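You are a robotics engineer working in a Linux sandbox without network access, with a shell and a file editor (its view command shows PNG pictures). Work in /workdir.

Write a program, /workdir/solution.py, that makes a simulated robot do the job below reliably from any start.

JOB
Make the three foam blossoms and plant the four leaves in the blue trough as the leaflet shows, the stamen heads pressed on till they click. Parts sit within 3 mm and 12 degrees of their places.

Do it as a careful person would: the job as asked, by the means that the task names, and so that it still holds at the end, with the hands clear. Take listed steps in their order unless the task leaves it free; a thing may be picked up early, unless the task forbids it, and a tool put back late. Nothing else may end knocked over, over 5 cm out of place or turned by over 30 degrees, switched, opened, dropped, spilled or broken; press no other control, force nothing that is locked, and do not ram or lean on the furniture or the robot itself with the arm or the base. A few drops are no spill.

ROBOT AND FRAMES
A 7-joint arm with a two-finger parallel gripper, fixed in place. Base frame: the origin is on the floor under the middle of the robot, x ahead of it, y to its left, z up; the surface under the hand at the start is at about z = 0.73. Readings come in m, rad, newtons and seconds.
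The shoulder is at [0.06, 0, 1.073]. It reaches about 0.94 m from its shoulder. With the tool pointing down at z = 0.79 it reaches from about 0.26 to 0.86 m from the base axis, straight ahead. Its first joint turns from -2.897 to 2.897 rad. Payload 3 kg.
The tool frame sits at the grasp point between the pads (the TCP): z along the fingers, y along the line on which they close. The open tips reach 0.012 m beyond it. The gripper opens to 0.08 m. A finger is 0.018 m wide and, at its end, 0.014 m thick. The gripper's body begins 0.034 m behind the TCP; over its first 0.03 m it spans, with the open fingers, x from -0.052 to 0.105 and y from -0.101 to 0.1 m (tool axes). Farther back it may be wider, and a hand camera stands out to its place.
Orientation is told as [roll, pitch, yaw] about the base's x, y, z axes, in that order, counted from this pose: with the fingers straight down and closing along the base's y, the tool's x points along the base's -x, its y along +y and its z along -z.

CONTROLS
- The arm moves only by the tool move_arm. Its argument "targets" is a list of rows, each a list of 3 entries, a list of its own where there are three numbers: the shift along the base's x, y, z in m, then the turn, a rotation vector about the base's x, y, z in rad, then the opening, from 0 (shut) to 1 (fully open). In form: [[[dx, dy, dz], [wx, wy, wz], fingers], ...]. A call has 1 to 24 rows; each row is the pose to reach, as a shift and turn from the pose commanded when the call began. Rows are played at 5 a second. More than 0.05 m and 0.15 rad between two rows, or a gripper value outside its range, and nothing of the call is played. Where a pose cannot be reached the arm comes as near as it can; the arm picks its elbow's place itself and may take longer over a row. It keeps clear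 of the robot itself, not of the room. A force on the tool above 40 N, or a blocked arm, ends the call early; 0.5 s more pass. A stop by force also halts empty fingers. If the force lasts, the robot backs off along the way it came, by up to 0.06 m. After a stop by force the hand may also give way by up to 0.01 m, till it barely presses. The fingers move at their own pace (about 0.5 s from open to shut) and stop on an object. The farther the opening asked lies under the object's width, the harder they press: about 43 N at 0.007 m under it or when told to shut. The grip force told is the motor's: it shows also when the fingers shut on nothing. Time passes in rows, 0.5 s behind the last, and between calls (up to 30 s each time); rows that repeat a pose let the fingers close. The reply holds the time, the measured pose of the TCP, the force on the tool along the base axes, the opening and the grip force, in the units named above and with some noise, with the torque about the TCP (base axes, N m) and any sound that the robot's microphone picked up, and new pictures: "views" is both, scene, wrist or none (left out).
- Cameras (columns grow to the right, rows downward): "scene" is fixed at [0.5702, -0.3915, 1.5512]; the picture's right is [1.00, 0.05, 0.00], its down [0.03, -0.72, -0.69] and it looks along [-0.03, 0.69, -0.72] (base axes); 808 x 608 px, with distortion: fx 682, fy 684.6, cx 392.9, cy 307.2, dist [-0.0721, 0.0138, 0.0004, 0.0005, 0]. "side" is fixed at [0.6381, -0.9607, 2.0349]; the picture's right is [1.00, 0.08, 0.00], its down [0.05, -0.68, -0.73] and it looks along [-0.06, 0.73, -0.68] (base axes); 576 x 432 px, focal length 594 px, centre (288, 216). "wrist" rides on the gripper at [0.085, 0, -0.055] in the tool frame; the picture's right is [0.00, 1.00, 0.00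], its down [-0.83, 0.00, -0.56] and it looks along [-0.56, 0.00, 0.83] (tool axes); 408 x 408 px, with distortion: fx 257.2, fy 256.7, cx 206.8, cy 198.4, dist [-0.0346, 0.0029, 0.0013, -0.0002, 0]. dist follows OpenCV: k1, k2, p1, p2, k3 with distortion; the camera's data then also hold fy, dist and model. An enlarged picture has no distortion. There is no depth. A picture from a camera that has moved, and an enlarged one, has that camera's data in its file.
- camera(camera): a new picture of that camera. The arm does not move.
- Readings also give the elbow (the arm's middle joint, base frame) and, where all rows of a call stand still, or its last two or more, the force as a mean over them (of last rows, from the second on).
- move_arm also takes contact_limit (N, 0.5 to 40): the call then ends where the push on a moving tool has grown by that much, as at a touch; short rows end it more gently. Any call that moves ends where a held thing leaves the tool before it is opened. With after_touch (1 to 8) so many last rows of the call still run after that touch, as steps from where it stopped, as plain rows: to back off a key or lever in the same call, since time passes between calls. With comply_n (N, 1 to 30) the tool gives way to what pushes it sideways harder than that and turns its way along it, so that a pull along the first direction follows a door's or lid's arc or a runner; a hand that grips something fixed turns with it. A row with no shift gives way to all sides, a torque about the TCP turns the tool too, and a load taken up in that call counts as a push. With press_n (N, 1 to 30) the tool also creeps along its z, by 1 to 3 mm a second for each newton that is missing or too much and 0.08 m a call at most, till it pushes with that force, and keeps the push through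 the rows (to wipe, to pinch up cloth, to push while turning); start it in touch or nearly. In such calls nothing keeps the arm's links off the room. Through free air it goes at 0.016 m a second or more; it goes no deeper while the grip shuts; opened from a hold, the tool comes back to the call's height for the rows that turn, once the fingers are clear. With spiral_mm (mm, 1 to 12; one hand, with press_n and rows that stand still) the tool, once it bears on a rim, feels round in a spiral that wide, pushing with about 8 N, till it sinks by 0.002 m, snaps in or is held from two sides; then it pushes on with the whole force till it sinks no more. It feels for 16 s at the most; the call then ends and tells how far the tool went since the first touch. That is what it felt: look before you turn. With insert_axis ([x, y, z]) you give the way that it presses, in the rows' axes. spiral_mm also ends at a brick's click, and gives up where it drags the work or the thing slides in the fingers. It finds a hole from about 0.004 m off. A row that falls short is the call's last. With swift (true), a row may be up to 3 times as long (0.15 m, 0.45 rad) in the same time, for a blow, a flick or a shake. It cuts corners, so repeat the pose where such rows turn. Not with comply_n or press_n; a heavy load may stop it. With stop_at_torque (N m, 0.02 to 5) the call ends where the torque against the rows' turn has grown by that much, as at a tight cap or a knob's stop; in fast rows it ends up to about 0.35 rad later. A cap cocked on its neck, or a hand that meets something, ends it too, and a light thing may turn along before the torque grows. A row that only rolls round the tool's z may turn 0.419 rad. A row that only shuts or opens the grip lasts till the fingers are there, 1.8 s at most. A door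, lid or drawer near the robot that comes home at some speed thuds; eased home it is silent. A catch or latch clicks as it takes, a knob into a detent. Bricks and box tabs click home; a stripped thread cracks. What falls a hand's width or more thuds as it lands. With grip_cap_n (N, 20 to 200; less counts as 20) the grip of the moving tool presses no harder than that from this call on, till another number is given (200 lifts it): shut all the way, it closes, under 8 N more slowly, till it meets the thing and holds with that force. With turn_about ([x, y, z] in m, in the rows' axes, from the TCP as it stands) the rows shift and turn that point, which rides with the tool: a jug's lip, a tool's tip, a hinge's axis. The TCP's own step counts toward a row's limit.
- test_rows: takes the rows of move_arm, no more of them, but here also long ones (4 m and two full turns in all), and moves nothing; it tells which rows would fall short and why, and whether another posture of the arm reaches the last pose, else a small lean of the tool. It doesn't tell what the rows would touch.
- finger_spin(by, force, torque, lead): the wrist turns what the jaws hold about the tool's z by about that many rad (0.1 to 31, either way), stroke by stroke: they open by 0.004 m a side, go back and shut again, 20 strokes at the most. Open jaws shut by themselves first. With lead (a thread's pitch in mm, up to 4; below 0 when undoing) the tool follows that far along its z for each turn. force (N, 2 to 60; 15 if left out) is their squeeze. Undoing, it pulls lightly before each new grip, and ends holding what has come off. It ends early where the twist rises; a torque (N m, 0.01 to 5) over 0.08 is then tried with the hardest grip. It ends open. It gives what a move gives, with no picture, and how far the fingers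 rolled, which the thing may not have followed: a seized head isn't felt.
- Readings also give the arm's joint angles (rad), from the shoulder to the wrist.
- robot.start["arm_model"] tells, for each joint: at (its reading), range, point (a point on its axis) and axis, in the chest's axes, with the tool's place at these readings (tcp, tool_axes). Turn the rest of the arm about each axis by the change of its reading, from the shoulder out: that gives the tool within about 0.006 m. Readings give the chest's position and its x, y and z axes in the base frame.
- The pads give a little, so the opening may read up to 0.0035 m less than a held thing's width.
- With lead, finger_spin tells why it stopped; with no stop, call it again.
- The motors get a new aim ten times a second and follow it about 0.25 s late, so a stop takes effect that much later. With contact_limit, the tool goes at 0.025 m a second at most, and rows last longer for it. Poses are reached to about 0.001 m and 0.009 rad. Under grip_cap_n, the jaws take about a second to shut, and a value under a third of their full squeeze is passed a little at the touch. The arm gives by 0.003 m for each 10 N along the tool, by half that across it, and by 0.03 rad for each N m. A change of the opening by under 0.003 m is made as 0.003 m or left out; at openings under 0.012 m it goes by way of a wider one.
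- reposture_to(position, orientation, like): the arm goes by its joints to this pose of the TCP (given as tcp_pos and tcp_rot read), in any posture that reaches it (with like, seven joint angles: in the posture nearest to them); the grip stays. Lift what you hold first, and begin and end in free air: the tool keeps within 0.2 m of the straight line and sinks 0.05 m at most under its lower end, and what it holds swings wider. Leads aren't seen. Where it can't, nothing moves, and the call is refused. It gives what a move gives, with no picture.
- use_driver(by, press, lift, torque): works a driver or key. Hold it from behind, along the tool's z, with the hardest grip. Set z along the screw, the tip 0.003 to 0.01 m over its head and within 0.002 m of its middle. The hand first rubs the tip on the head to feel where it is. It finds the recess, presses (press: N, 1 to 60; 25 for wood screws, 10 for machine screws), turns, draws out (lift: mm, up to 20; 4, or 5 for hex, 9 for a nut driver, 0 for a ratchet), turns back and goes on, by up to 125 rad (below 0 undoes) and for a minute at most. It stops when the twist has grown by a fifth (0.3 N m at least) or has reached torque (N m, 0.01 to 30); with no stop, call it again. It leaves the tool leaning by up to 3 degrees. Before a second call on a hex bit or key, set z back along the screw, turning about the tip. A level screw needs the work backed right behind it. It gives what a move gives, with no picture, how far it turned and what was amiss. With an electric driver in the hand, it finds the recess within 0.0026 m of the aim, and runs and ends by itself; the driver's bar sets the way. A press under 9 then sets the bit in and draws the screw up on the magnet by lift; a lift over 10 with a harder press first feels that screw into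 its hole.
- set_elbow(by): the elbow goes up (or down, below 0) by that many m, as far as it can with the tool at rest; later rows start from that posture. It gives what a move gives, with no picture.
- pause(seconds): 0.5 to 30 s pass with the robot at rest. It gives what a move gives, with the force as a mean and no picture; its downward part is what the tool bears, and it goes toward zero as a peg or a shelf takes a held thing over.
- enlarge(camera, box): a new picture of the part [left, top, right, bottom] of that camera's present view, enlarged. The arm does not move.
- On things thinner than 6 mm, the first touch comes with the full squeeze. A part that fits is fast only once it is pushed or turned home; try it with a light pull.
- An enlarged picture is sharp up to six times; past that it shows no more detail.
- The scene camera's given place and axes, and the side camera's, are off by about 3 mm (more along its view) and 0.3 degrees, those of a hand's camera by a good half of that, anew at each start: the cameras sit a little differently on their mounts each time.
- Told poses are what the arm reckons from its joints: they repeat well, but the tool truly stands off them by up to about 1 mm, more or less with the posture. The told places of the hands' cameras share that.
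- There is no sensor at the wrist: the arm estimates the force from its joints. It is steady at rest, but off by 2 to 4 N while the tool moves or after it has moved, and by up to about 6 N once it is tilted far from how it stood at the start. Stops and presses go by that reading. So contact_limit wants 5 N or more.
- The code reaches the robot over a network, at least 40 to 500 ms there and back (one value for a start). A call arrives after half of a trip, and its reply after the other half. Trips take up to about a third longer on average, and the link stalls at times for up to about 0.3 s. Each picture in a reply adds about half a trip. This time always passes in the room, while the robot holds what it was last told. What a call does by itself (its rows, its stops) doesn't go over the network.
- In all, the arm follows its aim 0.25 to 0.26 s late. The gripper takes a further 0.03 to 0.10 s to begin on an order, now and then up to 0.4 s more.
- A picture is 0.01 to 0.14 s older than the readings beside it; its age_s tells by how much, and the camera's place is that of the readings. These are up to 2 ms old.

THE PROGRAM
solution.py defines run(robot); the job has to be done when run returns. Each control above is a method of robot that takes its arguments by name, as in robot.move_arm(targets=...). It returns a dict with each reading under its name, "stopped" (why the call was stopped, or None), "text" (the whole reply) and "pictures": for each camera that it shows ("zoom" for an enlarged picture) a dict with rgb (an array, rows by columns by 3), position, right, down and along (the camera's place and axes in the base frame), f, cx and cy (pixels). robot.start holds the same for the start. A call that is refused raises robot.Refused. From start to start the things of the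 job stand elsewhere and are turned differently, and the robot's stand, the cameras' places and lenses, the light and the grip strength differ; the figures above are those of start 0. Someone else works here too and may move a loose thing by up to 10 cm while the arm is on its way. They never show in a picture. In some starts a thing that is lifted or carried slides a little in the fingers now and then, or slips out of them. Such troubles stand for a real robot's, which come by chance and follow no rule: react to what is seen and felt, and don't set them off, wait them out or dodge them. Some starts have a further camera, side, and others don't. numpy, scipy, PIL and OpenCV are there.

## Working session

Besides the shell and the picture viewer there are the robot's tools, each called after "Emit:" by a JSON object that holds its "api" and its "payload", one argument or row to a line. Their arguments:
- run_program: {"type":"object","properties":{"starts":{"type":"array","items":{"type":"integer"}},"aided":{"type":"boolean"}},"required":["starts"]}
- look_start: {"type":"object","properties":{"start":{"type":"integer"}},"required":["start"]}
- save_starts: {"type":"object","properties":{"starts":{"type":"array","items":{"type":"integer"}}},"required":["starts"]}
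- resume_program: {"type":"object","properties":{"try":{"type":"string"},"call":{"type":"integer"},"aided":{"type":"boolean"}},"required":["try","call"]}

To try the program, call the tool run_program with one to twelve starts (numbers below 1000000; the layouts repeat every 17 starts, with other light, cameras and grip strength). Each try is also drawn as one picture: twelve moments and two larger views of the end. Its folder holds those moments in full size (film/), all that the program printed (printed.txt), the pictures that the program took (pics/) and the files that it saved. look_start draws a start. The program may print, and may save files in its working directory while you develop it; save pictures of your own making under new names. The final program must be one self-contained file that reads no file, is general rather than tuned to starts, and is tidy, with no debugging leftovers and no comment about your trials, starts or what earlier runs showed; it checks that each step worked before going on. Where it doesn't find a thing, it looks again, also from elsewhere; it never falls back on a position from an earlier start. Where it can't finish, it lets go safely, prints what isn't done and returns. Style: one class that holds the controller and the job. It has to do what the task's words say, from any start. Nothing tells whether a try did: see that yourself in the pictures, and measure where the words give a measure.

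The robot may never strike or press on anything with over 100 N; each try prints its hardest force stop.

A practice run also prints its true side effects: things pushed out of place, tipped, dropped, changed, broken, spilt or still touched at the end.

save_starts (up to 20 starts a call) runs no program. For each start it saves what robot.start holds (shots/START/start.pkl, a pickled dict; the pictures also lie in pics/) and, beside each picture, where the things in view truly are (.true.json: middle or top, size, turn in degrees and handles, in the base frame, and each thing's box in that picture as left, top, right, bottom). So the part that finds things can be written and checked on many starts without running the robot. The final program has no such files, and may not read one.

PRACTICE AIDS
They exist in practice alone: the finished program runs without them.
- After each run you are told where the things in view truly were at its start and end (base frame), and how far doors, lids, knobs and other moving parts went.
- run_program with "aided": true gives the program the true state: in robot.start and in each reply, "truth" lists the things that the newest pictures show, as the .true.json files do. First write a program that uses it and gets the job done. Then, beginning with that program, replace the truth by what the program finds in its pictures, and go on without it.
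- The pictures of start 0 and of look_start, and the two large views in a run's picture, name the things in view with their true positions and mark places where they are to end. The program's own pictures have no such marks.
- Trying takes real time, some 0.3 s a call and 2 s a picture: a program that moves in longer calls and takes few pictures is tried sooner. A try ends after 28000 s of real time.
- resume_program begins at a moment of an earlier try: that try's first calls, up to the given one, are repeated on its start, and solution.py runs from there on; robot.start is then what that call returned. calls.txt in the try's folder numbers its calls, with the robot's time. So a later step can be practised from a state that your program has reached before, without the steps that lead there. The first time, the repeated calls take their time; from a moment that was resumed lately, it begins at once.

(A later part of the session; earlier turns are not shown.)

```bash
cd /workdir && cat src/r_hand.py src/z_run.py; cat seg.sh
```

```text
    # ------------------------------------------------------------ handling

    def go(self, goal, posture):
        """Goes through free air to the pose, in a posture like the given one."""
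        self.travel(solve(self.arm, goal, posture[None], 12)[0][0])
        if not self.move(goal, rest=1):
            raise Trouble("the hand met something")

    def come_over(self, point):
        """Brings the tool to the point, pointing down."""
        tools = np.array([pose(point) @ spin(yaw) @ POINTING_DOWN for yaw in range(0, 360, 30)])
        postures, cost = self.best_postures(tools, self.things())
        cost += 9 * (hand_gap(tools, self.opening, self.things()) < 0)
        self.go(tools[cost.argmin()], postures[cost.argmin()])

    def take(self, part, placing):
        """Has a last look at the part from just over it, grips it and lifts it."""
        grasp, name = placing.grasp, NAMES[part.kind]
        self.set_fingers(grasp.spread)
        self.go(part.pose @ grasp.tools @ pose(UP * -APPROACH), placing.first)
        view, flat = behind(self.snap(middle_of(part), 0.045), self.others(part)), lies_flat(part)
        fit = refine(MODELS[part.kind], part.pose, [view], (2.5, 1.5, 1, 0.7, 0.5), shift=(0.6, 0.6, 0.15),
                     tilt=0.4, twist=1, axes=np.eye(3) if flat else None)
        if fit.fit < 0.55:
            if fit.fit < 0.15:
                self.scan(middle_of(part))
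            raise Trouble(f"the {name} is not where it was")
        part.pose, goal = fit.pose, fit.pose @ grasp.tools
        lowest = room_gap(apply(goal, np.concatenate([box_corners(box) for box in finger_boxes(self.opening)]))).min()
        goal = shifted(goal, UP * np.clip(0.5 * MM - lowest, 0, 2 * MM))
        self.align(goal @ pose(UP * -0.02))
        if not self.move(goal, 0.005, 1, contact_limit=10) and distance(self.tool, goal) > 3 * MM:
            self.move(goal @ pose(UP * -APPROACH), 0.008)
            raise Trouble(f"the fingers met something beside the {name}")
        self.grip(part, grasp)
        self.loose = [other for other in self.loose if other is not part]
        self.held, part.grasp = part, grasp
        part.in_hand = part.seat = grasp.askew @ inverse(self.tool) @ part.pose
        self.lift()
        self.study_held(measured=False)

    def grip(self, part, grasp):
        """Closes the fingers; anew if they went too deep into a calyx, whose pointed sepals would lodge in the pads."""
        self.set_fingers(grasp.grip)
        for _ in range(3):
            if part.kind == "calyx" and self.reply["grip_width"] < grasp.grip - 0.8 * MM:
                self.set_fingers(grasp.spread)
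                self.set_fingers(grasp.grip)

    def lift(self):
        """Lifts the held part, and draws it aside on the way where a planted leaf hangs over it or over the hand."""
        start, things, load, ways = self.tool, self.things(), part_points(self.held, self.held.in_hand), []
        sizes, nearest = (12, 24, 36) if self.held.pose[2, 3] < -0.012 else (), cKDTree(things)
        for aside in [0 * UP] + [size * bearing(degrees) for size in sizes for degrees in range(0, 360, 45)]:
            corners = np.outer((12, 22, 45), UP) + np.outer((0, 1, 1), aside)
            tools = np.array([shifted(start, shift) for shift in chain_points(corners, 5)])
            gap = np.minimum(hand_gap(tools, self.opening, things), nearest.query(carried(tools, load))[0].min(1))
            if not aside.any() or solve(self.arm, tools[-1], self.posture[None], 10)[1][0]:
                ways.append((np.sum(np.maximum(0, 7 - gap / MM) ** 2) + np.linalg.norm(aside) / 4, corners))
        for shift in min(ways, key=lambda way: way[0])[1]:
            self.move(shifted(start, shift * MM), 0.006, 1)

    def gripping(self):
        return self.reply["finger_force"] > 0.45 and self.reply["grip_width"] > 0.4 * MM

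    def check_hold(self):
        self.held.pose = self.tool @ self.held.in_hand
        if not self.gripping():
            raise Trouble(f"the {NAMES[self.held.kind]} is not in the fingers")

    def study_held(self, measured=True):
        """Measures how the part sits in the fingers; gives how far it has shifted there."""
        self.check_hold()
        part, before, width = self.held, self.held.in_hand, self.reply["grip_width"]
        view = behind(self.snap(middle_of(part), 0.022 if part.kind == "head" else 0.04), self.others())
        by_shank = part.kind == "leaf" and 4 * MM < width < SHANK
        squash = 0.93 - width / (SHANK if by_shank else part.grasp.width) if by_shank or part.kind in LAYERS else 0
        fit = held_fit(part.kind, part.seat, without_holes(view, self.trough), max(0, squash), measured)
        if fit.fit < 0.5:
            raise Trouble(f"the {NAMES[part.kind]} can't be made out in the fingers")
        part.in_hand, part.seat = inverse(view.tool) @ fit.pose, fit.seat
        if by_shank and abs(part.in_hand[1, 2]) < 0.12:
            part.in_hand = pose(part.in_hand[:3, 3] * [1, 0, 1],
                                frame(part.in_hand[:3, 2] * [1, 0, 1], part.in_hand[:3, 0]))
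        part.pose = view.tool @ part.in_hand
        return distance(before, part.in_hand) + 0.012 * np.linalg.norm(rotation_between(before, part.in_hand))

    def hover(self, slot, aside):
        """Brings the held part over the best target that its seat in the fingers allows."""
        part, measured = self.held, False
        for tries_left in range(5, -1, -1):
            grasp = Record(tools=inverse(part.in_hand)[None], cost=np.zeros(1), spread=part.grasp.spread[None])
            placing = self.best_placing(part, grasp, self.targets(slot, part))
            if not placing:
                raise Trouble(f"no way to set the {NAMES[part.kind]} down")
            target = placing.target
            self.go(shifted(target.pose, target.way * (target.rise + HOVER)) @ inverse(part.in_hand), placing.last)
            if self.study_held() > 2 * MM and tries_left:
                continue
            slack = np.zeros(3) if target.role == "rest" else self.slack(target.pose[:3, 3])
            if slack is not None or measured or not tries_left:
                break
            self.follow_trough()
            measured = True
        aside = frame(target.way, (self.tool @ self.camera)[:3, 2])[:, :2] @ aside
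        target.pose = shifted(target.pose, (0 if slack is None else slack) - aside)
        self.align(shifted(target.pose, target.way * (target.rise + HOVER)) @ inverse(part.in_hand))
        return target

    def lower(self, target, play):
        """Lowers the held part to the target. False, and back up, if it missed the pin or the hole: a head then stops
        the hand, while foam gives way in the fingers. A layer may swivel by the play, as the pin centres it."""
        part, start, width = self.held, self.tool, self.reply["grip_width"]
        goal, above = target.pose @ inverse(part.in_hand), target.way * max(0.0, target.rise - 4.5 * MM)
        if target.rise > 0:
            self.move(shifted(goal, above), 0.004, 1, contact_limit=7)
            missed = distance(self.tool, shifted(goal, above)) > 2.5 * MM
            if part.kind in LAYERS:
                missed = (missed or self.reply["grip_width"] > width + 0.9 * MM or self.study_held() > play
                          or part.pose[2, 3] > target.pose[2, 3] + above[2] + 2.3 * MM)
            if missed or part.kind == "leaf" and self.study_held() > 3 * MM:
                self.move(start, 0.005, 1)
                self.study_held()
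                return False
        self.move(goal, 0.005, 1, contact_limit=7)
        return True

    def press(self, slot):
        """Presses on the stamen head with the tips of the shut fingers, step by step, till it clicks."""
        self.set_fingers(0)
        top = (self.trough @ slot.pose)[:3, 3] + UP * (HEAD_HEIGHT + PAD_TIP)
        self.come_over(top + UP * 0.015)
        self.move(shifted(self.tool, top + UP * 0.005 - self.tool[:3, 3]), 0.005, 2)
        clicks, idle, steps = self.clicks, self.reply["wrist_force"][2], 0
        while (self.clicks == clicks and steps < 13 and self.reply["wrist_force"][2] - idle < 30
               and self.tool[2, 3] > top[2] - 0.006 and not self.reply["stopped"]):
            self.step(-2 * MM)
            steps += 1
        self.step(steps * 2 * MM + 0.015)

    def tamp(self, slot):
        """Pushes down a layer that has stuck on its pin, with a finger on either side of the pin."""
        self.set_fingers(0.007)
        hub = (self.trough @ slot.pose)[:3, 3] + UP * (HUBS[slot.kind][1] * MM + PAD_TIP)
        self.come_over(np.r_[hub[:2], slot.mouth + PAD_TIP + 0.015])
        start = self.tool
        self.move(pose(hub + UP * 0.3 * MM, start[:3, :3]), 0.005, 1, contact_limit=9)
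        self.move(start, 0.008)

    def turn_leaf(self, part, degrees):
        """Swings a leaf round in its hole, with its blade between the open fingers. False if there is no room."""
        hole, play = part.pose[:3, 3], np.sign(degrees) * FORK_PLAY
        fixed, loose = self.fixed_points(), self.loose_points(part)
        sweep = [swung(part.pose @ FORKS.tools, hole, share * (degrees + play)) for share in np.linspace(0, 1, 5)]
        postures, cost = self.reach_costs(sweep[0])
        for tools in sweep:
            cost += (lean_cost(self.arm, tools) + crowding_cost(tools, FORKS.spread, fixed, loose)) / 2
            cost[~solve(self.arm, tools, postures, 10)[1]] = np.inf
        if np.isinf(cost.min()):
            return False
        sweep = [tools[cost.argmin()] for tools in sweep]
        self.set_fingers(FORKS.spread[0])
        self.go(backed_off(sweep[0]), postures[cost.argmin()])
        for tool in sweep + [swung(sweep[-1], hole, -play)]:
            if not self.move(tool, 0.005, 1, contact_limit=8):
                break
        part.pose = swung(part.pose, hole, degrees)
        self.move(backed_off(self.tool), 0.008, 1)
        return True

    def rake(self, part):
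        """Draws a part that lies too far off for any grasp nearer, pressing on it with the tip of one finger."""
        away = (middle_of(part) - self.arm.points[0]) * [1, 1, 0]
        if np.linalg.norm(away) < 0.84 or self.setbacks(part) < 3:
            raise Trouble(f"no way to take the {NAMES[part.kind]}")
        ways, strokes = rakes(part, away), np.outer(np.arange(9) * -0.01, unit(away))
        ways = rated(ways, lean_cost(self.arm, ways.tools) + self.random.random(len(ways.cost)))
        things = np.concatenate([self.fixed_points(), self.loose_points(part)])
        free = np.cumprod([hand_gap(shifted(ways.tools, stroke), FULL_OPENING, things) > 0 for stroke in strokes], 0)
        ways.stroke = strokes[free.sum(0) - 1]
        ways = rated(ways, np.where(free[2], -free.sum(0) / 3, np.inf))
        ways = chosen(ways, np.argsort(ways.cost)[:100])
        postures, cost = self.best_postures(ways.tools, things) if len(ways.cost) else (None, [])
        if not np.isfinite(cost).any():
            raise Trouble(f"the {NAMES[part.kind]} is out of reach")
        best = np.argmin(cost + ways.cost)
        self.set_fingers(FULL_OPENING)
        self.go(shifted(ways.tools[best], UP * 0.026), postures[best])
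        for _ in range(19):
            if self.reply["wrist_force"][2] < 11:
                self.step(-2 * MM)
        self.move(shifted(self.tool, ways.stroke[best]), 0.005, 1, leeway=0.03)
        self.step(0.04, 4)
        self.scan(middle_of(part) + ways.stroke[best] / 2)

    def let_go(self):
        part = self.held
        self.set_fingers(part.grasp.spread)
        self.held, part.pose = None, self.tool @ part.in_hand
        self.loose.append(part)
        if part.kind == "calyx" and part.pose[2, 3] > 0.02:
            self.wipe_off(part)
        self.move(backed_off(self.tool), 0.008, 1)
        if part.kind == "calyx" and self.clinging() and self.shed():
            part.sure = False
            raise Trouble("the calyx stuck to a finger")

    def strip(self, depth, aside):
        """Pushes a finger down past the calyx that hangs on it and rests on something, and draws it away sideways."""
        start = self.tool
        for _ in range(16):
            if start[2, 3] - self.tool[2, 3] < depth and np.linalg.norm(self.reply["wrist_force"]) < 33:
                self.step(-2 * MM)
        self.move(shifted(self.tool, aside), 0.002, 1, contact_limit=12)
        self.move(shifted(start, aside), 0.002, 1, leeway=0.03)
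        self.align(shifted(start, aside))

    def wipe_off(self, part):
        """A calyx that follows a finger on its stem has a sepal lodged in the pad: strips it off there."""
        for _ in range(4):
            part.pose, across = self.tool @ part.in_hand, self.tool[:3, 1]
            view = self.snap(middle_of(part), 0.04)
            fit = max((refine(MODELS["calyx"], shifted(part.pose, across * y * MM), [view], shift=1.5, tilt=4, twist=8)
                       for y in (0, -5.5, 5.5)), key=lambda fit: fit.fit)
            aside = (fit.pose[:3, 3] - part.pose[:3, 3]) @ across
            if fit.fit < 0.7 or abs(aside) < 3.5 * MM:
                return
            self.strip(0.009, across * aside)

    def clinging(self):
        """The side, 1 or -1 along the tool's y, on whose pad something green hangs; 0 if both pads are bare."""
        view, shares = self.snap(apply(self.tool, UP * 0.008), 0.04), {0: 0.6}
        green = colour_patches(view, True, grain_at(view, self.tool[:3, 3]))["green"].astype(np.float32)
        for side in (1, -1):
            spots = [(x * MM, side * (self.opening / 2 - y * MM), 0.008) for x in range(-5, 6) for y in range(8, 20)]
            shares[side] = sample(green, pixels(view, apply(self.tool, spots))).mean()
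        return max(shares, key=shares.get)

    def shed(self):
        """Strips off a calyx that hangs on a pad, with that finger beside the rack; whether there was one."""
        self.come_over(RACK.mean(1) + [0, -0.05, 0.1])
        self.set_fingers(0.054)
        for count in range(5):
            side = self.clinging()
            if not side:
                return count > 0
            beside = pose([0, side * (np.ptp(RACK[0]) / 2 + 2 * MM - self.opening / 2), -PAD_TIP - 2 * MM])
            tools = np.array([pose([RACK[0].mean(), y, MAT[2, 1]]) @ spin(yaw) @ POINTING_DOWN @ beside
                              for y in np.arange(*RACK[1] + [0.04, -0.02], 0.01) for yaw in (-90, 90)])
            postures, cost = self.reach_costs(tools)
            cost += crowding_cost(tools, np.full(len(tools), self.opening), self.fixed_points(), self.loose_points())
            if np.isinf(cost.min()):
                break
            lowest = tools[cost.argmin()]
            self.go(backed_off(lowest), postures[cost.argmin()])
            self.align(shifted(lowest, UP * 0.022))
            self.strip(0.019, lowest[:3, 1] * side * 0.008)
            self.move(backed_off(self.tool), 0.008, 1)
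            self.scan(lowest[:3, 3])
        raise Trouble("a calyx does not come off its finger")

    def put(self, slot):
        """Sets the held part down in the slot or on its way there, and gives the target."""
        for count, aside in enumerate(TRIES):
            target = self.hover(slot, aside * (1.7 if slot.kind == "leaf" else 1))
            if self.lower(target, min(3.3 + 0.4 * count, 4.5) * MM):
                self.let_go()
                return target
        raise Trouble(f"the {NAMES[self.held.kind]} keeps missing its place")

    def recover(self):
        """Gets the hand free and empty after a step that failed, and finds out where the part is."""
        part = self.held
        if box_gap(self.tool[:3, 3] * [1, 1, 0], TROUGH) < 0.05:
            self.doubtful = set(self.planted)
        self.step(0.03, 4)
        if part and self.gripping():
            spot = self.free_spots(self.tool[:3, 3])[0]
            self.come_over(spot + UP * 0.075)
            lowest = min(part_points(part, self.tool @ part.in_hand)[:, 2].min(), self.tool[2, 3] - PAD_TIP)
            self.move(shifted(self.tool, UP * (spot[2] + 0.004 - lowest)), 0.005, 1, contact_limit=6)
            self.let_go()
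            self.scan(spot)
        elif part:
            self.held = None
            self.set_fingers(part.grasp.spread + 0.01)
            known = sum(other.kind == part.kind and other.sure for other in self.loose)
            if part.kind == "calyx" and self.clinging():
                self.shed()
            self.scan(middle_of(part) * [1, 1, 0] + UP * MAT[2, 1])
            if sum(other.kind == part.kind and other.sure for other in self.loose) <= known:
                self.survey()

    # ------------------------------------------------------------ the job

    def pick_out(self, slot):
        """A loose part for the slot, whose pose is known well enough to take it; first those in the way."""
        def effort(part):
            middle = middle_of(part)
            in_the_way = 20 * over_trough(part) + 2 * (box_gap(middle, LANE) < 0)
            return (0.5 * self.setbacks(part) + 0.2 * np.linalg.norm(middle - slot.pose[:3, 3])
                    + 3 * (not part.sure) - in_the_way)

        searches = 0
        for _ in range(12):
            choice = [part for part in self.loose if COLOURS[part.kind] == COLOURS[slot.kind]
                      and (part.kind == slot.kind if part.sure else self.setbacks(part) < 3 + searches)]
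            if not choice:
                if searches == 2:
                    break
                searches += 1
                self.search()
                continue
            part = min(choice, key=effort)
            point = middle_of(part)
            if lies_flat(part) and not self.setbacks(part):
                part.pose = levelled(part.pose, support_height(point))
                return part
            self.inspect(point)
            near = [part for part in self.loose if np.linalg.norm((middle_of(part) - point)[:2]) < 0.042]
            found = [part for part in near if part.kind == slot.kind and part.sure]
            if found:
                return min(found, key=effort)
            self.awkward.append(point)
            if part.sure:
                self.scan(point)
        raise Impasse(f"no {NAMES[slot.kind]} was found")

    def sits_well(self, part, slot, from_here=True):
        """Measures a part that was let go, if need be from two sides; whether it is in its place."""
        views, head = [], part.kind == "head"
        slopes, reaches = ((35, 50), FINE_REACHES) if head else ((60, 90), REACHES)
        for here in (from_here and not head, False):
            middle = apply(self.trough @ slot.pose, MODELS[part.kind].middle)
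            views.append(self.snap(middle, 0.04) if here else self.look(middle, 0.04, 0.14, views, slopes))
            slack = self.slack(middle)
            if slack is None and not here:
                self.follow_trough()
            place = shifted(self.trough @ slot.pose, np.zeros(3) if slack is None else slack)
            guesses = [place, part.pose] + [place @ spin(yaw) for yaw in (-14, 14, -28, 28) if not head]
            view = behind(views[-1], self.others(part))
            fit = max((refine(MODELS[part.kind], T, [view], reaches, shift=(1, 1, 0.3), tilt=3, twist=8)
                       for T in guesses), key=lambda fit: fit.fit)
            part.sure = fit.fit > 0.5 or part.sure and len(views) > 1
            if fit.fit > 0.5:
                part.pose = fit.pose
                if is_at(part.kind, fit.pose, place, AT_FIRST if from_here or self.only_leaves() else AT_LAST):
                    return True
        return False

    def threaded(self, part, slot):
        """Whether the part is in the slot's hole or on its pin."""
        place = self.trough @ slot.pose
        off = np.abs(part.pose[:3, 3] - place[:3, 3]) / MM
        return (part.sure and np.hypot(*off[:2]) < 2.5 and off[2] < (2.5 if part.kind == "leaf" else 30)
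                and angle(part.pose[:3, 2], UP) < 12)

    def ease(self, part, slot):
        """Turns a leaf that points amiss, or tamps a layer that sits too high; whether there was need to."""
        place = self.trough @ slot.pose
        twist = wrapped(heading(place[:3, 0]) - heading(part.pose[:3, 0]), SYMMETRY[part.kind])
        if part.kind == "leaf":
            return 4 < abs(twist) < 70 and self.turn_leaf(part, twist)
        if part.kind in LAYERS and part.pose[2, 3] > place[2, 3] + 3 * AT_FIRST * MM and abs(twist) < 12 * AT_FIRST:
            self.tamp(slot)
            return True
        return False

    def secure(self, part, slot, from_here=False):
        """Plants a part that is in its place, or can be eased into it; whether it did."""
        for tries_left in (2, 1, 0):
            well = self.sits_well(part, slot, from_here and tries_left == 2)
            if not (tries_left and self.threaded(part, slot) and self.ease(part, slot)):
                break
        if well:
            self.plant(part, slot)
        return well

    def only_leaves(self):
        return all(part.kind == "leaf" for part in self.planted.values())

    def plant(self, part, slot):
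        self.loose = [other for other in self.loose if other is not part]
        self.planted[slot.name], self.awkward, part.sure = part, [], True
        self.doubtful.discard(slot.name)

    def carry(self, slot):
        """Takes a part as far towards the slot as one grasp allows. One that lies amiss in the trough is only laid
        aside, as after any mishap a layer is looked at again before it is covered."""
        part, clicks = self.pick_out(slot), self.clicks
        if slot.name and self.threaded(part, slot) and self.secure(part, slot):
            return
        if over_trough(part):
            self.doubtful = set(self.planted)
        elif slot.below and slot.below.name in self.doubtful:
            return self.review(slot.below)
        goal = anywhere(part) if slot.below and over_trough(part) else slot
        placing = self.plan(part, goal)
        self.awkward.append(middle_of(part))
        if not placing:
            return self.rake(part)
        self.take(part, placing)
        if self.put(goal).role != "home":
            return
        if part.kind == "head" and self.clicks > clicks:
            self.plant(part, slot)
        elif not self.secure(part, slot, True):
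            self.doubtful = set(self.planted)

    def review(self, slot):
        """Looks whether a part is still in its place; if it isn't, it counts as loose again."""
        self.loose.append(self.planted.pop(slot.name))
        self.secure(self.loose[-1], slot)

    def attempt(self, step, slot):
        """Tries a step. Where it fails, the hand is got free for the next."""
        for action in (lambda: step(slot), self.recover, self.recover):
            with suppress(Trouble, self.robot.Refused):
                return action()
        return self.recover()

    def fill(self, slot):
        """Brings a part to the slot, by way of other places where that takes a new grasp, and presses a head on."""
        clicks, presses = self.clicks, 0
        for tries in range(1, 28):
            if slot.below and slot.below.name not in self.planted:
                self.fill(slot.below)
            elif slot.name not in self.planted:
                self.attempt(self.carry if tries % 5 else self.clear_trough, slot)
            elif slot.kind != "head" or self.clicks > clicks:
                return
            elif presses == 5:
                return print(f"No click was heard from the {slot.name}.")
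            else:
                presses += 1
                self.attempt(self.press, slot)
                if self.clicks == clicks:
                    self.attempt(self.review, slot)
        raise Trouble(f"the {slot.name} could not be put in place")

    def set_aside(self, part):
        self.attempt(self.carry, anywhere(part))

    def clear_trough(self, slot):
        """Looks for parts that have fallen into the trough, and takes out those that the slot has no use for."""
        for x in (-0.08, 0.08):
            self.scan(apply(self.trough, (x, 0, 0)), 0.09)
        for part in [part for part in self.loose if part.sure and part.kind != slot.kind and over_trough(part)]:
            self.set_aside(part)

    def clear_lane(self):
        """Fetches the parts from behind the trough while the stems are bare, as the blossoms would bar the way."""
        for _ in range(8):
            barred = [part for part in self.loose
                      if part.sure and part.kind != "calyx" and box_gap(middle_of(part), LANE) < 0]
            if barred:
                self.set_aside(barred[0])

    def complete(self, kind):
        """Does one step of the leaflet, and makes good what has come out of place by its end."""
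        slots = [slot for slot in make_slots() if slot.kind == kind]
        for _ in range(4):
            for slot in slots:
                if slot.name not in self.planted:
                    self.fill(slot)
            for slot in slots if kind != "head" else []:
                self.attempt(self.review, slot)
            if all(slot.name in self.planted for slot in slots):
                return
        raise Trouble(f"a {NAMES[kind]} does not stay in place")

    def withdraw(self):
        """Sets down what may still be in the fingers, and takes the hand well away from the work."""
        if self.held:
            with suppress(Trouble):
                self.move(shifted(self.tool, UP * (BENCH[2, 1] - self.tool[2, 3])), 0.005, contact_limit=6)
            self.set_fingers(self.held.grasp.spread)
            self.held = None
        self.step(0.04)
        if self.planted:
            with suppress(Trouble, Impasse, self.robot.Refused):
                self.come_over(PARKING)

    def build(self):
        try:
            self.unhook()
            self.find_trough()
            self.survey()
            self.complete("leaf")
            self.clear_lane()
            for kind in (*LAYERS, "head", "leaf"):
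                self.complete(kind)
        except (Trouble, Impasse, self.robot.Refused) as trouble:
            print(f"Stopped: {trouble}.")
        self.withdraw()
        undone = [slot.name for slot in make_slots() if slot.name not in self.planted]
        print("Not done: " + ", ".join(undone) if undone else "All parts are in place.")


def run(robot):
    Florist(robot).build()
# seg.sh RUN fromcall nlines
awk -v n=$2 '{ if (!on && $1=="==" && match($0,/#[0-9]+/) && substr($0,RSTART+1,RLENGTH-1)+0>=n) on=1; if (on) print }' runs/$1/log.txt | grep -v '^ look\|^  hover\|^  recovered' | sed -e 's/ cpu[0-9]* real[0-9]*//; s/  */ /g; s/\[ /[/g; s/stopped in row//; s/; the commanded.*//; s/the force on the tool changed by as much as was asked/touch/; s/ t[0-9]* tcp\[[^]]*\]//; s/ sq-*0.00//' | head -${3:-40} | cut -c1-170
```

```bash
cd /workdir && sh seg.sh 065_start129 1226 150 | cut -c1-210
```

```text
== small petal layer of blossom 3 #1226 ln26 w45.4 g0.1 F[0.6 -0.1 0.9]
 plan 0.4s xyz[-27.3 -104.8 -40. ] yaw41.3 tilt0.0 -> home xyz[95. 22. 58.3] yaw72.0 tilt0.0 c1.8 G [-0.1 -1.2 20.9] th13 ln13 w38
 grip #1235 ln13 w33.5 g0.0 F[0.8 -0.8 1.9]
 lifted aside [8. -8.]
 !! study_held the small petal layer is not in the fingers | #1238 ln13 w33.5 g0.0 F[0.4 -0.4 -0.3] fit0.91 n1 d174
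== small petal layer of blossom 3 #1243 ln34 w60.5 g0.0 F[-0.3 -1.7 0.9]
 plan 0.4s xyz[-23.5 -102.1 -40.6] yaw38.5 tilt0.2 -> home xyz[95. 22. 58.3] yaw72.0 tilt0.0 c0.8 G [-0.1 -1.2 20.9] th13 ln13 w38
 grip #1262 ln13 w33.8 g2.5 F[0.6 0.1 2.1]
 lifted aside [0. -24.]
 held moved2.5 [-3.3 -1. 21.5] xyz[-21.9 -124.9 4.3] yaw38.4 tilt1.3 fit0.79 n1 sq0.05 d178 #1266 ln13 w33.8 g2.1 F[0.1 -0.8 0.1]
 held moved0.5 [-3.6 -0.9 21.5] xyz[94.9 22.2 78.7] yaw72.1 tilt0.9 fit0.79 n1 sq0.05 d179 #1271 ln12 w33.8 g1.9 F[1.8 -0.4 0.5]
 slack [-0.2 0.2 -0.1] fit0.96
 held moved0.7 [-3.9 -0.9 21.5] xyz[95.3 22.4 66.6] yaw72.1 tilt2.0 fit0.82 n1 sq0.06 d180 #1278 ln11 w33.5 g1.8 F[1.3 0.4 0.8]
 stop 1279  3: the held thing left the tool
 lower True #1280 ln11 w32.9 g0.5 F[1.6 -1.1 1.8]
 slack [0.1 -0. 0.1] fit0.96
 slack [-0.1 0.1 0.1] fit0.96
 !! sits badly d0.5 a0.2/8.5 xyz[94.7 21.6 55.4] yaw-8.5 tilt0.2 fit0.91 n6 d181
== small petal layer of blossom 3 #1290 ln55 w50.0 g0.1 F[0.4 -1.6 1.8]
 slack [-0.1 0.1 -0.2] fit0.96
 slack [-0.2 0.2 0.2] fit0.95
 !! sits badly d0.7 a0.2/8.6 xyz[94.6 21.6 55.7] yaw-8.6 tilt0.2 fit0.89 n6 d184
 plan 0.4s xyz[94.6 21.6 55.7] yaw-8.6 tilt0.2 -> rest xyz[-270.1 -120. -38.8] yaw60.0 tilt0.0 c15.9 G [0. 0. 19.] th0 ln0 w38
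 grip #1316 ln0 w34.6 g3.8 F[-0.4 -0.7 1.2]
 !! study_held the small petal layer is not in the fingers | #1319 ln0 w32.9 g0.1 F[1.1 0.4 -0.3] fit0.89 n1 d185
survey {'calyx': 0, 'leaf': 0, 'large': 0, 'medium': 0, 'head': 2, 'small': 0} clues 1
== small petal layer of blossom 3 #1359 ln52 w59.9 g0.1 F[0.4 -1.8 2. ]
survey {'calyx': 0, 'leaf': 0, 'large': 0, 'medium': 0, 'head': 3, 'small': 0} clues 2
 slack [0.1 0.7 0.1] fit0.94
 SITS d0.5 a0.3/5.3 xyz[95. 22.4 55.6] yaw-5.3 tilt0.3 fit0.92 n6 d217
 review small petal layer of blossom 1 #1446
 slack [0.1 0.3 -0. ] fit0.97
 SITS d1.3 a0.3/0.1 xyz[-94.5 23.1 55.8] yaw0.1 tilt0.3 fit0.89 n6 d218
 review small petal layer of blossom 2 #1452
 slack [0.1 0.5 0. ] fit0.94
 SITS d0.3 a0.3/2.7 xyz[0. 22.3 73.5] yaw-2.7 tilt0.3 fit0.90 n6 d219
 review small petal layer of blossom 3 #1458
 slack [-0.1 0.7 0. ] fit0.93
 SITS d0.5 a0.3/5.3 xyz[94.8 22.2 55.6] yaw-5.3 tilt0.3 fit0.92 n6 d220
== stamen head of blossom 1 #1464 ln28 w59.9 g0.0 F[1.5 0.4 1.4]
 plan 2.2s xyz[224.9 -41.4 -33.6] yaw-36.1 tilt84.0 -> rest xyz[-276.3 -130.8 -32.9] yaw-27.0 tilt84.8 c16.5 G [-2.9 -5.1 12. ] th84 ln0 w25
 grip #1598 ln0 w24.8 g21.0 F[-0.1 0.2 0.4]
 lifted aside [12. -1.]
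 held moved1.3 [-6.1 9.9 6.6] xyz[236.6 -42. 11.7] yaw-37.8 tilt83.9 fit0.72 n1 d244 #1602 ln0 w24.8 g21.1 F[-0.2 -0.6 0.6]
 held moved3.8 [-6. 9.9 6.8] xyz[-263.8 -130.6 -24.5] yaw33.3 tilt82.5 fit0.70 n35 d245 #1607 ln2 w24.8 g21.0 F[0.6 0. 0.1]
 held moved0.3 [-5.9 10. 6.8] xyz[-263.9 -130.8 -19.4] yaw32.0 tilt84.8 fit0.69 n35 d246 #1610 ln4 w24.8 g21.3 F[0.4 0.8 1. ]
 lower True #1615 ln4 w24.8 g21.1 F[1.1 -0.1 2. ]
== stamen head of blossom 1 #1617 ln4 w31.9 g0.0 F[0.5 -0.8 0. ]
 plan 0.4s xyz[-261.9 -134.9 -34. ] yaw24.2 tilt84.3 -> home xyz[-95. 22. 64.1] yaw-20.0 tilt0.0 c3.4 G [3.4 -9.4 20.4] th50 ln34 w17
 grip #1634 ln34 w16.2 g22.4 F[1.1 1.2 1.3]
 held moved5.2 [12.4 -2.2 20.2] xyz[-259.3 -135.3 13.4] yaw30.0 tilt85.2 fit0.65 n35 d249 #1638 ln34 w16.2 g21.9 F[1. 0. 0.6]
 held moved1.0 [12.5 -2. 19.9] xyz[-94.7 22.4 79.9] yaw-102.5 tilt1.3 fit0.70 n1 d250 #1644 ln51 w16.2 g21.8 F[0.1 -0.2 2. ]
 slack [0.1 0.1 -0.7] fit0.98
 stop 1648  5: touch
 lower True #1649 ln52 w16.2 g21.9 F[1.7 -0.8 3.6]
 slack [-0.2 0.3 -0.4] fit0.99
 SITS d1.2 a0.4/0.4 xyz[-94.2 22. 63.4] yaw-0.6 tilt0.4 fit0.54 n2 d251
 SOUND 1667 ['heard: snap']
 press 1 #1668 ln0 w0.0 g16.5 F[0.8 -0.4 1.1]
== stamen head of blossom 2 #1668 ln0 w0.0 g16.5 F[0.8 -0.4 1.1]
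 plan 0.3s xyz[291. -143.6 -34. ] yaw-16.4 tilt83.5 -> home xyz[0. 22. 82.1] yaw120.0 tilt0.0 c3.2 G [-9.4 -3.4 16.6] th60 ln24 w17
 grip #1686 ln24 w16.2 g22.5 F[0.1 0.2 1.1]
 held moved3.4 [11.5 -1.4 15.5] xyz[291.7 -146.1 11.9] yaw-12.5 tilt81.8 fit0.76 n29 d254 #1690 ln24 w16.2 g22.4 F[0.4 0.6 -0.3]
 held moved0.3 [11.3 -1.4 15.6] xyz[-0. 22.7 97.2] yaw119.5 tilt0.7 fit0.73 n35 d255 #1697 ln58 w16.2 g21.8 F[0. -1.1 1.8]
 slack [0.4 0.3 0.2] fit1.00
 lower True #1704 ln57 w16.2 g21.7 F[1.1 -2.3 3. ]
 slack [-0. 0.5 -0.2] fit1.00
 SITS d2.3 a0.5/0.2 xyz[0.3 22.5 82.7] yaw118.8 tilt0.5 fit0.54 n2 d256
 SOUND 1725 ['heard: snap']
 press 2 #1726 ln0 w0.0 g16.3 F[0.1 0. 0.3]
== stamen head of blossom 3 #1726 ln0 w0.0 g16.3 F[0.1 0. 0.3]
 plan 0.8s xyz[392.2 -1.4 -39.5] yaw19.8 tilt66.0 -> rest xyz[282.5 -140.2 -32.9] yaw83.8 tilt84.8 c17.0 G [8.1 -2.8 14. ] th78 ln27 w25
 grip #1749 ln27 w25.1 g20.9 F[0.1 0.4 1.8]
 held moved1.6 [6. -11.4 10.6] xyz[392.6 -1.1 5.6] yaw19.5 tilt64.5 fit0.70 n35 d259 #1753 ln27 w25.1 g20.8 F[0.6 -0.5 0.7]
 held moved1.1 [6.4 -11.5 10.2] xyz[282.9 -140.7 -19. ] yaw86.1 tilt87.5 fit0.70 n1 d260 #1758 ln10 w25.1 g21.2 F[0.4 0.1 0.4]
 lower True #1760 ln7 w25.1 g21.5 F[0.6 0.8 0.6]
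== stamen head of blossom 3 #1762 ln7 w31.3 g0.0 F[0.8 -0.2 0.6]
 plan 0.3s xyz[284.9 -138.3 -34.1] yaw-87.5 tilt82.7 -> home xyz[95. 22. 64.1] yaw-80.0 tilt0.0 c2.9 G [6.4 7.6 19.6] th60 ln23 w17
 grip #1777 ln23 w16.2 g21.6 F[1.3 0.2 0.6]
 held moved1.0 [11.9 -0.6 18.5] xyz[284.9 -137.9 10.6] yaw-85.2 tilt82.4 fit0.77 n1 d263 #1781 ln23 w16.2 g22.1 F[0.8 -0.1 0.1]
 held moved0.5 [11.8 -0.6 18.7] xyz[94.2 22.9 79.2] yaw-78.7 tilt0.6 fit0.81 n1 d264 #1787 ln60 w16.2 g21.5 F[-0.1 -2.1 0.8]
 slack [0.3 0.8 0.1] fit0.93
 lower True #1794 ln59 w16.2 g22.1 F[-0.6 -1.8 2.1]
 slack [0.1 0.9 -0. ] fit0.98
 SITS d2.4 a0.9/0.1 xyz[95.1 23.1 64.6] yaw-79.9 tilt0.9 fit0.61 n2 d265
 SOUND 1814 ['heard: snap']
 press 3 #1815 ln0 w0.0 g16.0 F[-0.3 -0.1 1.3]
 review leaf 4 #1815
 slack [0.3 1. 0.2] fit0.93
 SITS d1.6 a6.5/1.5 xyz[125.4 -28.5 0.5] yaw-36.6 tilt6.5 fit0.99 n6 d266
 review leaf 3 #1821
 slack [0.3 0.9 -0.1] fit1.00
 SITS d0.5 a5.4/0.4 xyz[45.3 -29.8 0.4] yaw-74.6 tilt5.4 fit0.98 n6 d267
 review leaf 2 #1828
 slack [0.2 0.7 -0.2] fit0.99
 SITS d0.2 a5.2/0.1 xyz[-44.9 -30.1 0.1] yaw-105.0 tilt5.2 fit0.95 n6 d268
 review leaf 1 #1834
 slack [0.3 0.7 -0.1] fit1.00
 SITS d0.5 a4.6/2.6 xyz[-125.3 -29.7 0.1] yaw-142.4 tilt4.6 fit0.99 n6 d269
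END 19 #1843 ln0 w0.0 g16.9 F[1.2 1.8 1. ]
```

```bash
cd /workdir && ls runs/065_start129 | head -20; ls runs/065_start129/pics | wc -l; cat dbg.py | head -80; grep -n "def others" -A12 src/*.py; grep -n "def behind" -A22 src/*.py; grep -n "AT_FIRST\b.*=" src/*.py; grep -n "def is_at" -A12 src/*.py
```

```text
calls.txt
d001.jpg
d001.pkl
d002.jpg
d002.pkl
d003.jpg
d003.pkl
d004.jpg
d004.pkl
d005.jpg
d005.pkl
d006.jpg
d006.pkl
d007.jpg
d007.pkl
d008.jpg
d008.pkl
d009.jpg
d009.pkl
d010.jpg
808


import pickle,sys,time,traceback,os
np.set_printoptions(precision=4,suppress=True,linewidth=170)
cv2.setNumThreads(1)
_log=open('log.txt','w'); _t0=time.time(); _n=[0]; _last={}
def log(*a): print(*a,file=_log,flush=True)
def desc(T): return 'xyz%s yaw%.1f tilt%.1f'%(np.round(T[:3,3]/MM,1),heading(T[:3,0]),angle(T[:3,2],UP))
def pack(v):
    d=dict(vars(v)); d.pop('lab'); d.pop('owner',0); d['depth0']=cv2.imencode('.png',np.minimum(d.pop('depth')*1e4,65000).astype(np.uint16))[1]; d['rgb']=cv2.imencode('.png',v.rgb)[1]; return d
def show(view,items,text=''):
    im=view.rgb[...,::-1].copy()
    for k,(m,T) in enumerate(items):
        for u in contour(view,m,T)[1]: cv2.circle(im,tuple(np.round(u*8).astype(int).tolist()),4,[(0,0,255),(255,0,255),(255,128,0)][k%3],-1,cv2.LINE_AA,3)
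    _n[0]+=1; cv2.putText(im,'%d %s'%(_n[0],text),(2,16),0,.6,(255,255,255),2); cv2.imwrite('d%03d.jpg'%_n[0],im); pickle.dump((pack(view),[T for m,T in items]),open('d%03d.pkl'%_n[0],'wb')); return 'd%03d'%_n[0]
def state(f):
    r=f.reply; return '#%d t%.0f tcp%s ln%.0f w%.1f g%.1f F%s'%(f.robot.n,r['time_s'],np.round(f.tool[:3,3]/MM,1),angle(f.tool[:3,2],-UP),r['grip_width']/MM,r['finger_force'],np.round(f.world[:3,:3].T@r['wrist_force'],1))
def wrap(name,after=None,before=None,failed=None):
    old=getattr(Florist,name)
    def new(self,*a,**k):
        t=time.process_time()
        if before: before(self,*a,**k)
        try: r=old(self,*a,**k)
        except Trouble as e:
            if not hasattr(e,'seen'): e.seen=1; log('  !!',name,e,'|',state(self),failed(self,*a) if failed else '')
            raise
        if after: after(self,r,time.process_time()-t,*a,**k)
        return r
    setattr(Florist,name,new)
_refine=refine
def refine(*a,**k):
    r=_refine(*a,**k); F=_last.setdefault('fits',[]); F.append(Record(**vars(r),model=a[0],views=a[2])); del F[:-60]; return r
def _snap(f,r,*a,**k): _last['view']=r
wrap('snap',_snap)
def lastfits(kind):
    F=[f for f in _last.get('fits',[]) if f.model is MODELS[kind]]; return [f for f in F if f.views[-1].rgb is F[-1].views[-1].rgb]
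def bestfit(kind='trough'): return max(lastfits(kind),key=lambda f:f.fit,default=Record(fit=0,pose=np.eye(4),squash=0,views=[_last['view']]))
def showbest(kind,text):
    b=bestfit(kind); return 'fit%.2f n%d sq%.2f '%(b.fit,len(lastfits(kind)),b.squash)+' '.join(show(v,[(MODELS[kind],squashed(b.pose,v.tool[:3,1],b.squash)),(MODELS['trough'],v.screens[1][0])],text) for v in b.views)
wrap('rake',lambda f,r,t,p: log('  RAKED %.1fs'%t,desc(p.pose),state(f)))
wrap('plan',lambda f,r,t,part,slot: log(' plan none %.1fs'%t,desc(part.pose)) if not r else log(' plan %.1fs'%t,desc(part.pose),'->',r.target.role,desc(r.target.pose),'c%.1f'%r.cost,'G',np.round(r.grasp.tools[:3,3]/MM,1),'th%.0f ln%.0f w%.0f'%(angle(r.grasp.tools[:3,2],-UP),angle((part.pose@r.grasp.tools)[:3,2],-UP),r.grasp.width/MM)),failed=lambda f,p,s:desc(p.pose))
def _held(f,r,t,**k):
    p=f.held; log('  held moved%.1f'%(r/MM),np.round(p.in_hand[:3,3]/MM,1),desc(p.pose),showbest(p.kind,'held'),state(f))
wrap('study_held',_held,failed=lambda f:showbest(f.held.kind,'held?'))
wrap('take',failed=lambda f,p,pl:showbest(p.kind,'take?'))
def _sort(f,r,t,views,point,radius):
    L=[p for p in f.loose if in_picture(views[-1],pixels(views[-1],middle_of(p)))]
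    if radius==0: [show(v,[(MODELS[p.kind],p.pose) for p in L if p.sure],'look') for v in views]; return
    log(' look%d %.1fs'%(len(views),t),np.round(point/MM),' '.join('%s%s%s'%(p.kind,'' if p.sure else '?',np.round(middle_of(p)[:2]/MM).astype(int)) for p in L),[show(v,[(MODELS[p.kind],p.pose) for p in L if p.sure],'look') for v in views])
wrap('sort_out',_sort)
wrap('survey',lambda f,r,t,*a: log('survey',{k:sum(p.kind==k and p.sure for p in f.loose) for k in COLOURS},'clues',sum(not p.sure for p in f.loose)))
wrap('find_leaflet',lambda f,r,t,v: log('leaflet',f.leaflet[0]/MM,'cast',f.cast))
wrap('hover',lambda f,r,t,*a: log('  hover',r.role,desc(r.pose)))
wrap('lower',lambda f,r,t,*a: log('  lower',r,state(f)))
wrap('press',lambda f,r,t,*a: log('  press',f.clicks,state(f)))
wrap('review',before=lambda f,slot: log(' review',slot.name,'#%d'%f.robot.n))
wrap('go'); wrap('put'); wrap('carry'); wrap('look')
wrap('sits_well',lambda f,r,t,p,slot,*a: log('  SITS' if r else '  !! sits badly','d%.1f a%.1f/%.1f'%(distance(p.pose,f.trough@slot.pose)/MM,*tilt_and_twist(p.kind,p.pose,f.trough@slot.pose)),desc(p.pose),showbest(p.kind,'sits')))
wrap('pick_out',before=lambda f,slot: (log('== %s cpu%.0f real%.0f'%(slot.name,time.process_time(),time.time()-_t0),state(f)),save(f)))
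wrap('recover',lambda f,r,t: log('  recovered',state(f)))
wrap('travel')
wrap('wipe_off',lambda f,r,t,*a: log('  wiped',showbest('calyx','wipe'),state(f)) if distance(f.tool,_last['from'])>.002 else 0,before=lambda f,p:_last.update({'from':f.tool}))
wrap('turn_leaf',lambda f,r,t,p,d: log('  turned',r,'%.1f'%d,state(f)))
wrap('tamp',lambda f,r,t,*a: log('  tamped',state(f)))
wrap('grip',lambda f,r,t,*a: log('  grip',state(f)))
wrap('lift',lambda f,r,t: log('  lifted aside',np.round((f.tool[:2,3]-_last['from'][:2,3])/MM)) if np.linalg.norm(f.tool[:2,3]-_last['from'][:2,3])>.005 else 0,before=lambda f:_last.update({'from':f.tool}))
wrap('slack',lambda f,r,t,*a: log('  slack',np.round(r/MM,1),'fit%.2f'%bestfit().fit) if r is not None else log('  NO SLACK',np.round(bestfit().pose[:3,3]/MM,1),showbest('trough','slack')))
wrap('follow_trough',lambda f,r,t: log('  TROUGH',desc(f.trough)))
CAP=2800
class Counted:
    def __init__(s,robot,n=0,start=None): s.r,s.n,s.Refused=robot,n,robot.Refused; s.start=start or robot.start
    def __getattr__(s,name):
        def call(**k):
            s.n+=1
            if s.n>CAP: raise Impasse('call cap')
            try: r=getattr(s.r,name)(**k)
            except s.Refused as e: log('    REFUSED',s.n,name,e,'from',np.array(getattr(s,'q',[])),'to',np.array(k.get('like',[])),np.array(k.get('position',[]))); raise
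            if 'joint angles' in r: s.q=r['joint angles']
            if 'heard' in r['text']: log('    SOUND',s.n,[l for l in r['text'].split('\n') if 'heard' in l])
            if r.get('stopped'): log('    stop',s.n,r['stopped'][:90])
src/p_ctrl.py:215:    def others(self, part=None):
src/p_ctrl.py-216-        """The parts whose poses are known, but for this one."""
src/p_ctrl.py-217-        return [other for other in (*self.planted.values(), *self.loose) if other.sure and other is not part]
src/p_ctrl.py-218-
src/p_ctrl.py-219-    def trough_view(self, view, trough):
src/p_ctrl.py-220-        """The view with the parts left out that might be mistaken for the edges of the trough, if it stands so."""
src/p_ctrl.py-221-        shown = [make_part(part.kind, trough @ inverse(self.trough) @ part.pose, True)
src/p_ctrl.py-222-                 for part in self.planted.values()]
src/p_ctrl.py-223-        shown += [make_part(self.held.kind, view.tool @ self.held.in_hand, True)] if self.held else []
src/p_ctrl.py-224-        view = behind(view, shown + self.loose)
src/p_ctrl.py-225-        view.screens = [view.screens[0], (trough, TROUGH[None] + [6 * MM, -6 * MM]), *view.screens[2:]]
src/p_ctrl.py-226-        return view
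src/p_ctrl.py-227-
src/c_view.py:66:def behind(view, parts):
src/c_view.py-67-    """The view, told which of these parts shows at each pixel (from 1 on) and how far it is."""
src/c_view.py-68-    image = np.full((*view.rgb.shape[:2], 2), (9, 0), np.float32)
src/c_view.py-69-    corners = [apply(part.pose, MODELS[part.kind].vertices)[MODELS[part.kind].faces] for part in parts]
src/c_view.py-70-    owner = np.repeat(np.arange(len(parts)) + 1.0, [len(each) for each in corners])
src/c_view.py-71-    corners = np.concatenate([np.zeros((0, 3, 3))] + corners)
src/c_view.py-72-    uv, far = np.clip(pixels(view, corners), -2000, 3000), np.linalg.norm(corners - view.eye[:3, 3], axis=2).max(1)
src/c_view.py-73-    shown = np.flatnonzero(in_picture(view, uv, -20).any(1))
src/c_view.py-74-    for k in shown[np.argsort(-far[shown])]:
src/c_view.py-75-        cv2.fillConvexPoly(image, np.round(uv[k] * 8).astype(np.int32), (far[k], owner[k]), shift=3)
src/c_view.py-76-    return Record(**{**vars(view), "depth": cv2.erode(image[..., 0], np.ones((9, 9))),
src/c_view.py-77-                     "owner": image[..., 1].astype(int)})
src/c_view.py-78-
src/c_view.py-79-
src/c_view.py-80-def contour(view, model, T):
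src/c_view.py-81-    """The model's sample points that show as edges: their numbers, pixels and normals in the picture."""
src/c_view.py-82-    eye = apply(inverse(T), view.eye[:3, 3])
src/c_view.py-83-    corners = model.vertices[model.faces] - eye
src/c_view.py-84-    facing = np.sum(model.normals * corners[:, 0], 1) < 0
src/c_view.py-85-    index = np.flatnonzero(model.sharp | (facing[model.beside[:, 0]] != facing[model.beside[:, 1]]))
src/c_view.py-86-    points = apply(T, model.points[index])
src/c_view.py-87-    uv, keep = pixels(view, points), in_sight(view, points)
src/c_view.py-88-    index, uv = index[keep], uv[keep]
src/j_grasp.py:274:AT_FIRST, AT_LAST = 0.75, 0.96
src/j_grasp.py:309:def is_at(kind, T, place, share):
src/j_grasp.py-310-    """Whether a part keeps within that share of the tolerances. A stamen head may still be waiting to be pressed on,
src/j_grasp.py-311-    which may turn the layers under it by a few degrees more."""
src/j_grasp.py-312-    return (distance(T, place) < (3 * share + (kind == "head")) * MM
src/j_grasp.py-313-            and np.hypot(*tilt_and_twist(kind, T, place)) < (12 - 3.3 * (kind in LAYERS)) * share)
src/j_grasp.py-314-
src/j_grasp.py-315-
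src/j_grasp.py-316-def home_targets(slot, trough):
src/j_grasp.py-317-    mouth = slot.mouth + (LEAF_PIN if slot.kind == "leaf" else 0)
src/j_grasp.py-318-    return [make_target(shifted(trough @ slot.pose, UP * height * MM) @ spin(yaw), 0.4 * k, "home", mouth)
src/j_grasp.py-319-            for k, height in enumerate(RELEASES[slot.kind]) for yaw in range(0, 360, max(20, SYMMETRY[slot.kind]))]
src/j_grasp.py-320-
src/j_grasp.py-321-
```

```bash
cd /workdir && export OMP_NUM_THREADS=1 && python3 mont.py /tmp/m.png 3 0.8 runs/065_start129/d184.jpg runs/065_start129/d217.jpg runs/065_start129/d220.jpg; cat mont.py; cat t6.py; sed -n 80,120p dbg.py; cat t1.py; grep -n "def make_slots" -A18 src/*.py; grep -n "doubtful" src/*.py | cut -c1-150
```

```text
import sys, cv2, numpy as np
def mont(files,out,cols,scale=1.0):
    ims=[cv2.imread(f) if isinstance(f,str) else f for f in files]
    ims=[cv2.resize(i,None,fx=scale,fy=scale,interpolation=cv2.INTER_AREA if scale<1 else cv2.INTER_CUBIC) for i in ims]
    h=max(i.shape[0] for i in ims); w=max(i.shape[1] for i in ims)
    rows=(len(ims)+cols-1)//cols
    M=np.zeros((rows*h,cols*w,3),np.uint8)
    for k,i in enumerate(ims):
        M[k//cols*h:k//cols*h+i.shape[0],k%cols*w:k%cols*w+i.shape[1]]=i
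    cv2.imwrite(out,M)
if __name__=='__main__':
    mont(sys.argv[4:],sys.argv[1],int(sys.argv[2]),float(sys.argv[3]))
def overturn(f,kind):
    for _ in range(4):
        slot=[s for s in make_slots() if s.kind==kind][0]
        part=f.pick_out(slot); log('OVERTURN',desc(part.pose))
        if part.pose[2,2]<-.3: return part
        G=f.possible(part,GRASPS[kind]); G=chosen(G,np.flatnonzero(np.array([17<angle(t[:3,2],-UP)<40 for t in G.tools])))
        placing=f.best_placing(part,G,rest_targets(part,f.free_spots(middle_of(part))))
        f.take(part,placing)
        spot=f.free_spots(np.array([.27,-.03,-.04]))[0]
        tools=np.array([pose(spot+UP*h)@spin(y)@turn([0,t,0])@spin(r)@inverse(part.in_hand) for h in (.07,.09,.11,.13) for y in range(0,360,30) for t in (2.0,2.15) for r in range(0,360,18)])
        tools=tools[(tools[:,2,2]<.45)]; tools=tools[hand_gap(tools,.07,f.things())>.005]
        post,cost=f.best_postures(tools,f.things()); cost+=tools[:,2,3]*30
        f.go(tools[cost.argmin()],post[cost.argmin()]); f.set_fingers(part.grasp.spread); f.held=None; f.step(.04); f.scan(spot)
        near=[p for p in f.loose if p.kind==kind and np.linalg.norm(middle_of(p)-spot)<.09]
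        log('  dropped',[desc(p.pose) for p in near])
        if near and near[0].pose[2,2]<-.3: return near[0]
def run(robot):
    f=restore(robot,'063_start126',1002); f.awkward=[]
    for kind in ('large','medium','small'):
        try: overturn(f,kind)
        except (Trouble,ValueError) as e: log('overturn failed',e); f.recover()
        f.complete(kind)
    log('END',len(f.planted),state(f))
            if r.get('stopped'): log('    stop',s.n,r['stopped'][:90])
            return r
        return call
def save(f):
    d={k:v for k,v in vars(f).items() if k not in('robot','lens')}; d['reply']=None
    pickle.dump(d,open('s%04d.pkl'%f.robot.n,'wb'))
def restore(robot,run,n):
    st=pickle.load(open('/workdir/runs/%s/start.pkl'%run,'rb'))
    f=Florist(Counted(robot,n,st)); vars(f).update(pickle.load(open('/workdir/runs/%s/s%04d.pkl'%(run,n),'rb'))); f.note(f.robot.pause(seconds=.5)); pickle.dump(st,open('start.pkl','wb')); return f
def fresh(robot):
    st=dict(robot.start); st['pictures']={'wrist':st['pictures']['wrist'],'scene':None}; pickle.dump(st,open('start.pkl','wb')); return Florist(Counted(robot))
def carry_on(f,kinds=("leaf","lane",*LAYERS,"head","leaf")):
    try:
        for kind in kinds: f.clear_lane() if kind=="lane" else f.complete(kind)
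    except (Trouble,Impasse) as e: log('GAVE UP',e); print('GAVE UP',e)
    globals()['CAP']=1e9; f.withdraw()
    log('END',len(f.planted),state(f)); print('planted',len(f.planted))
wrap('clinging',lambda f,r,t: log('  CLINGS',r,show(_last['view'],[],'clings'),state(f)) if r else 0)
wrap('shed',lambda f,r,t: log('  shed',r,state(f)))
wrap('strip',lambda f,r,t,*a: log('  stripped',state(f),show(f.snap(apply(f.tool,UP*.008),.04),[],'strip')))
def run(robot):
    f=fresh(robot); f.unhook(); f.find_trough(); f.survey(); carry_on(f)
src/j_grasp.py:287:def make_slots():
src/j_grasp.py-288-    """The places of all parts, in the leaflet's order. The left leaf is the last, as its hole is the best stand."""
src/j_grasp.py-289-    slots = [Record(kind="leaf", name=f"leaf {k + 1}", mouth=0.0, below=None,
src/j_grasp.py-290-                    pose=pose(np.r_[HOLES[k], 0] * MM) @ spin(LEAF_HEADINGS[k])) for k in (3, 2, 1, 0)]
src/j_grasp.py-291-    for kind in SEATS:
src/j_grasp.py-292-        for k, (x, y, z) in enumerate(STEMS):
src/j_grasp.py-293-            slots.append(Record(kind=kind, name=f"{NAMES[kind]} of blossom {k + 1}", mouth=(z + PIN_LENGTH) * MM,
src/j_grasp.py-294-                                pose=pose(np.array([x, y, z + SEATS[kind]]) * MM) @ spin(LAYER_HEADINGS.get(kind, 0)),
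src/j_grasp.py-295-                                below=slots[-len(STEMS)] if kind != "calyx" else None))
src/j_grasp.py-296-    return slots
src/j_grasp.py-297-
src/j_grasp.py-298-
src/j_grasp.py-299-def anywhere(part):
src/j_grasp.py-300-    """A slot that stands for any free place on the mat."""
src/j_grasp.py-301-    return Record(kind=part.kind, name=None, pose=part.pose, below=None)
src/j_grasp.py-302-
src/j_grasp.py-303-
src/j_grasp.py-304-def make_target(T, cost, role, mouth):
src/j_grasp.py-305-    """A pose in which to let a part go, the way out from there, and how far along it the part comes to the mouth."""
src/i_search.py:251:    """Both lists of parts, without the doubtful ones that another part accounts for."""
src/p_ctrl.py:31:        self.loose, self.planted, self.held, self.awkward, self.doubtful = [], {}, None, [], set()
src/r_hand.py:276:            self.doubtful = set(self.planted)
src/r_hand.py:386:        self.doubtful.discard(slot.name)
src/r_hand.py:395:            self.doubtful = set(self.planted)
src/r_hand.py:396:        elif slot.below and slot.below.name in self.doubtful:
src/r_hand.py:409:            self.doubtful = set(self.planted)
```

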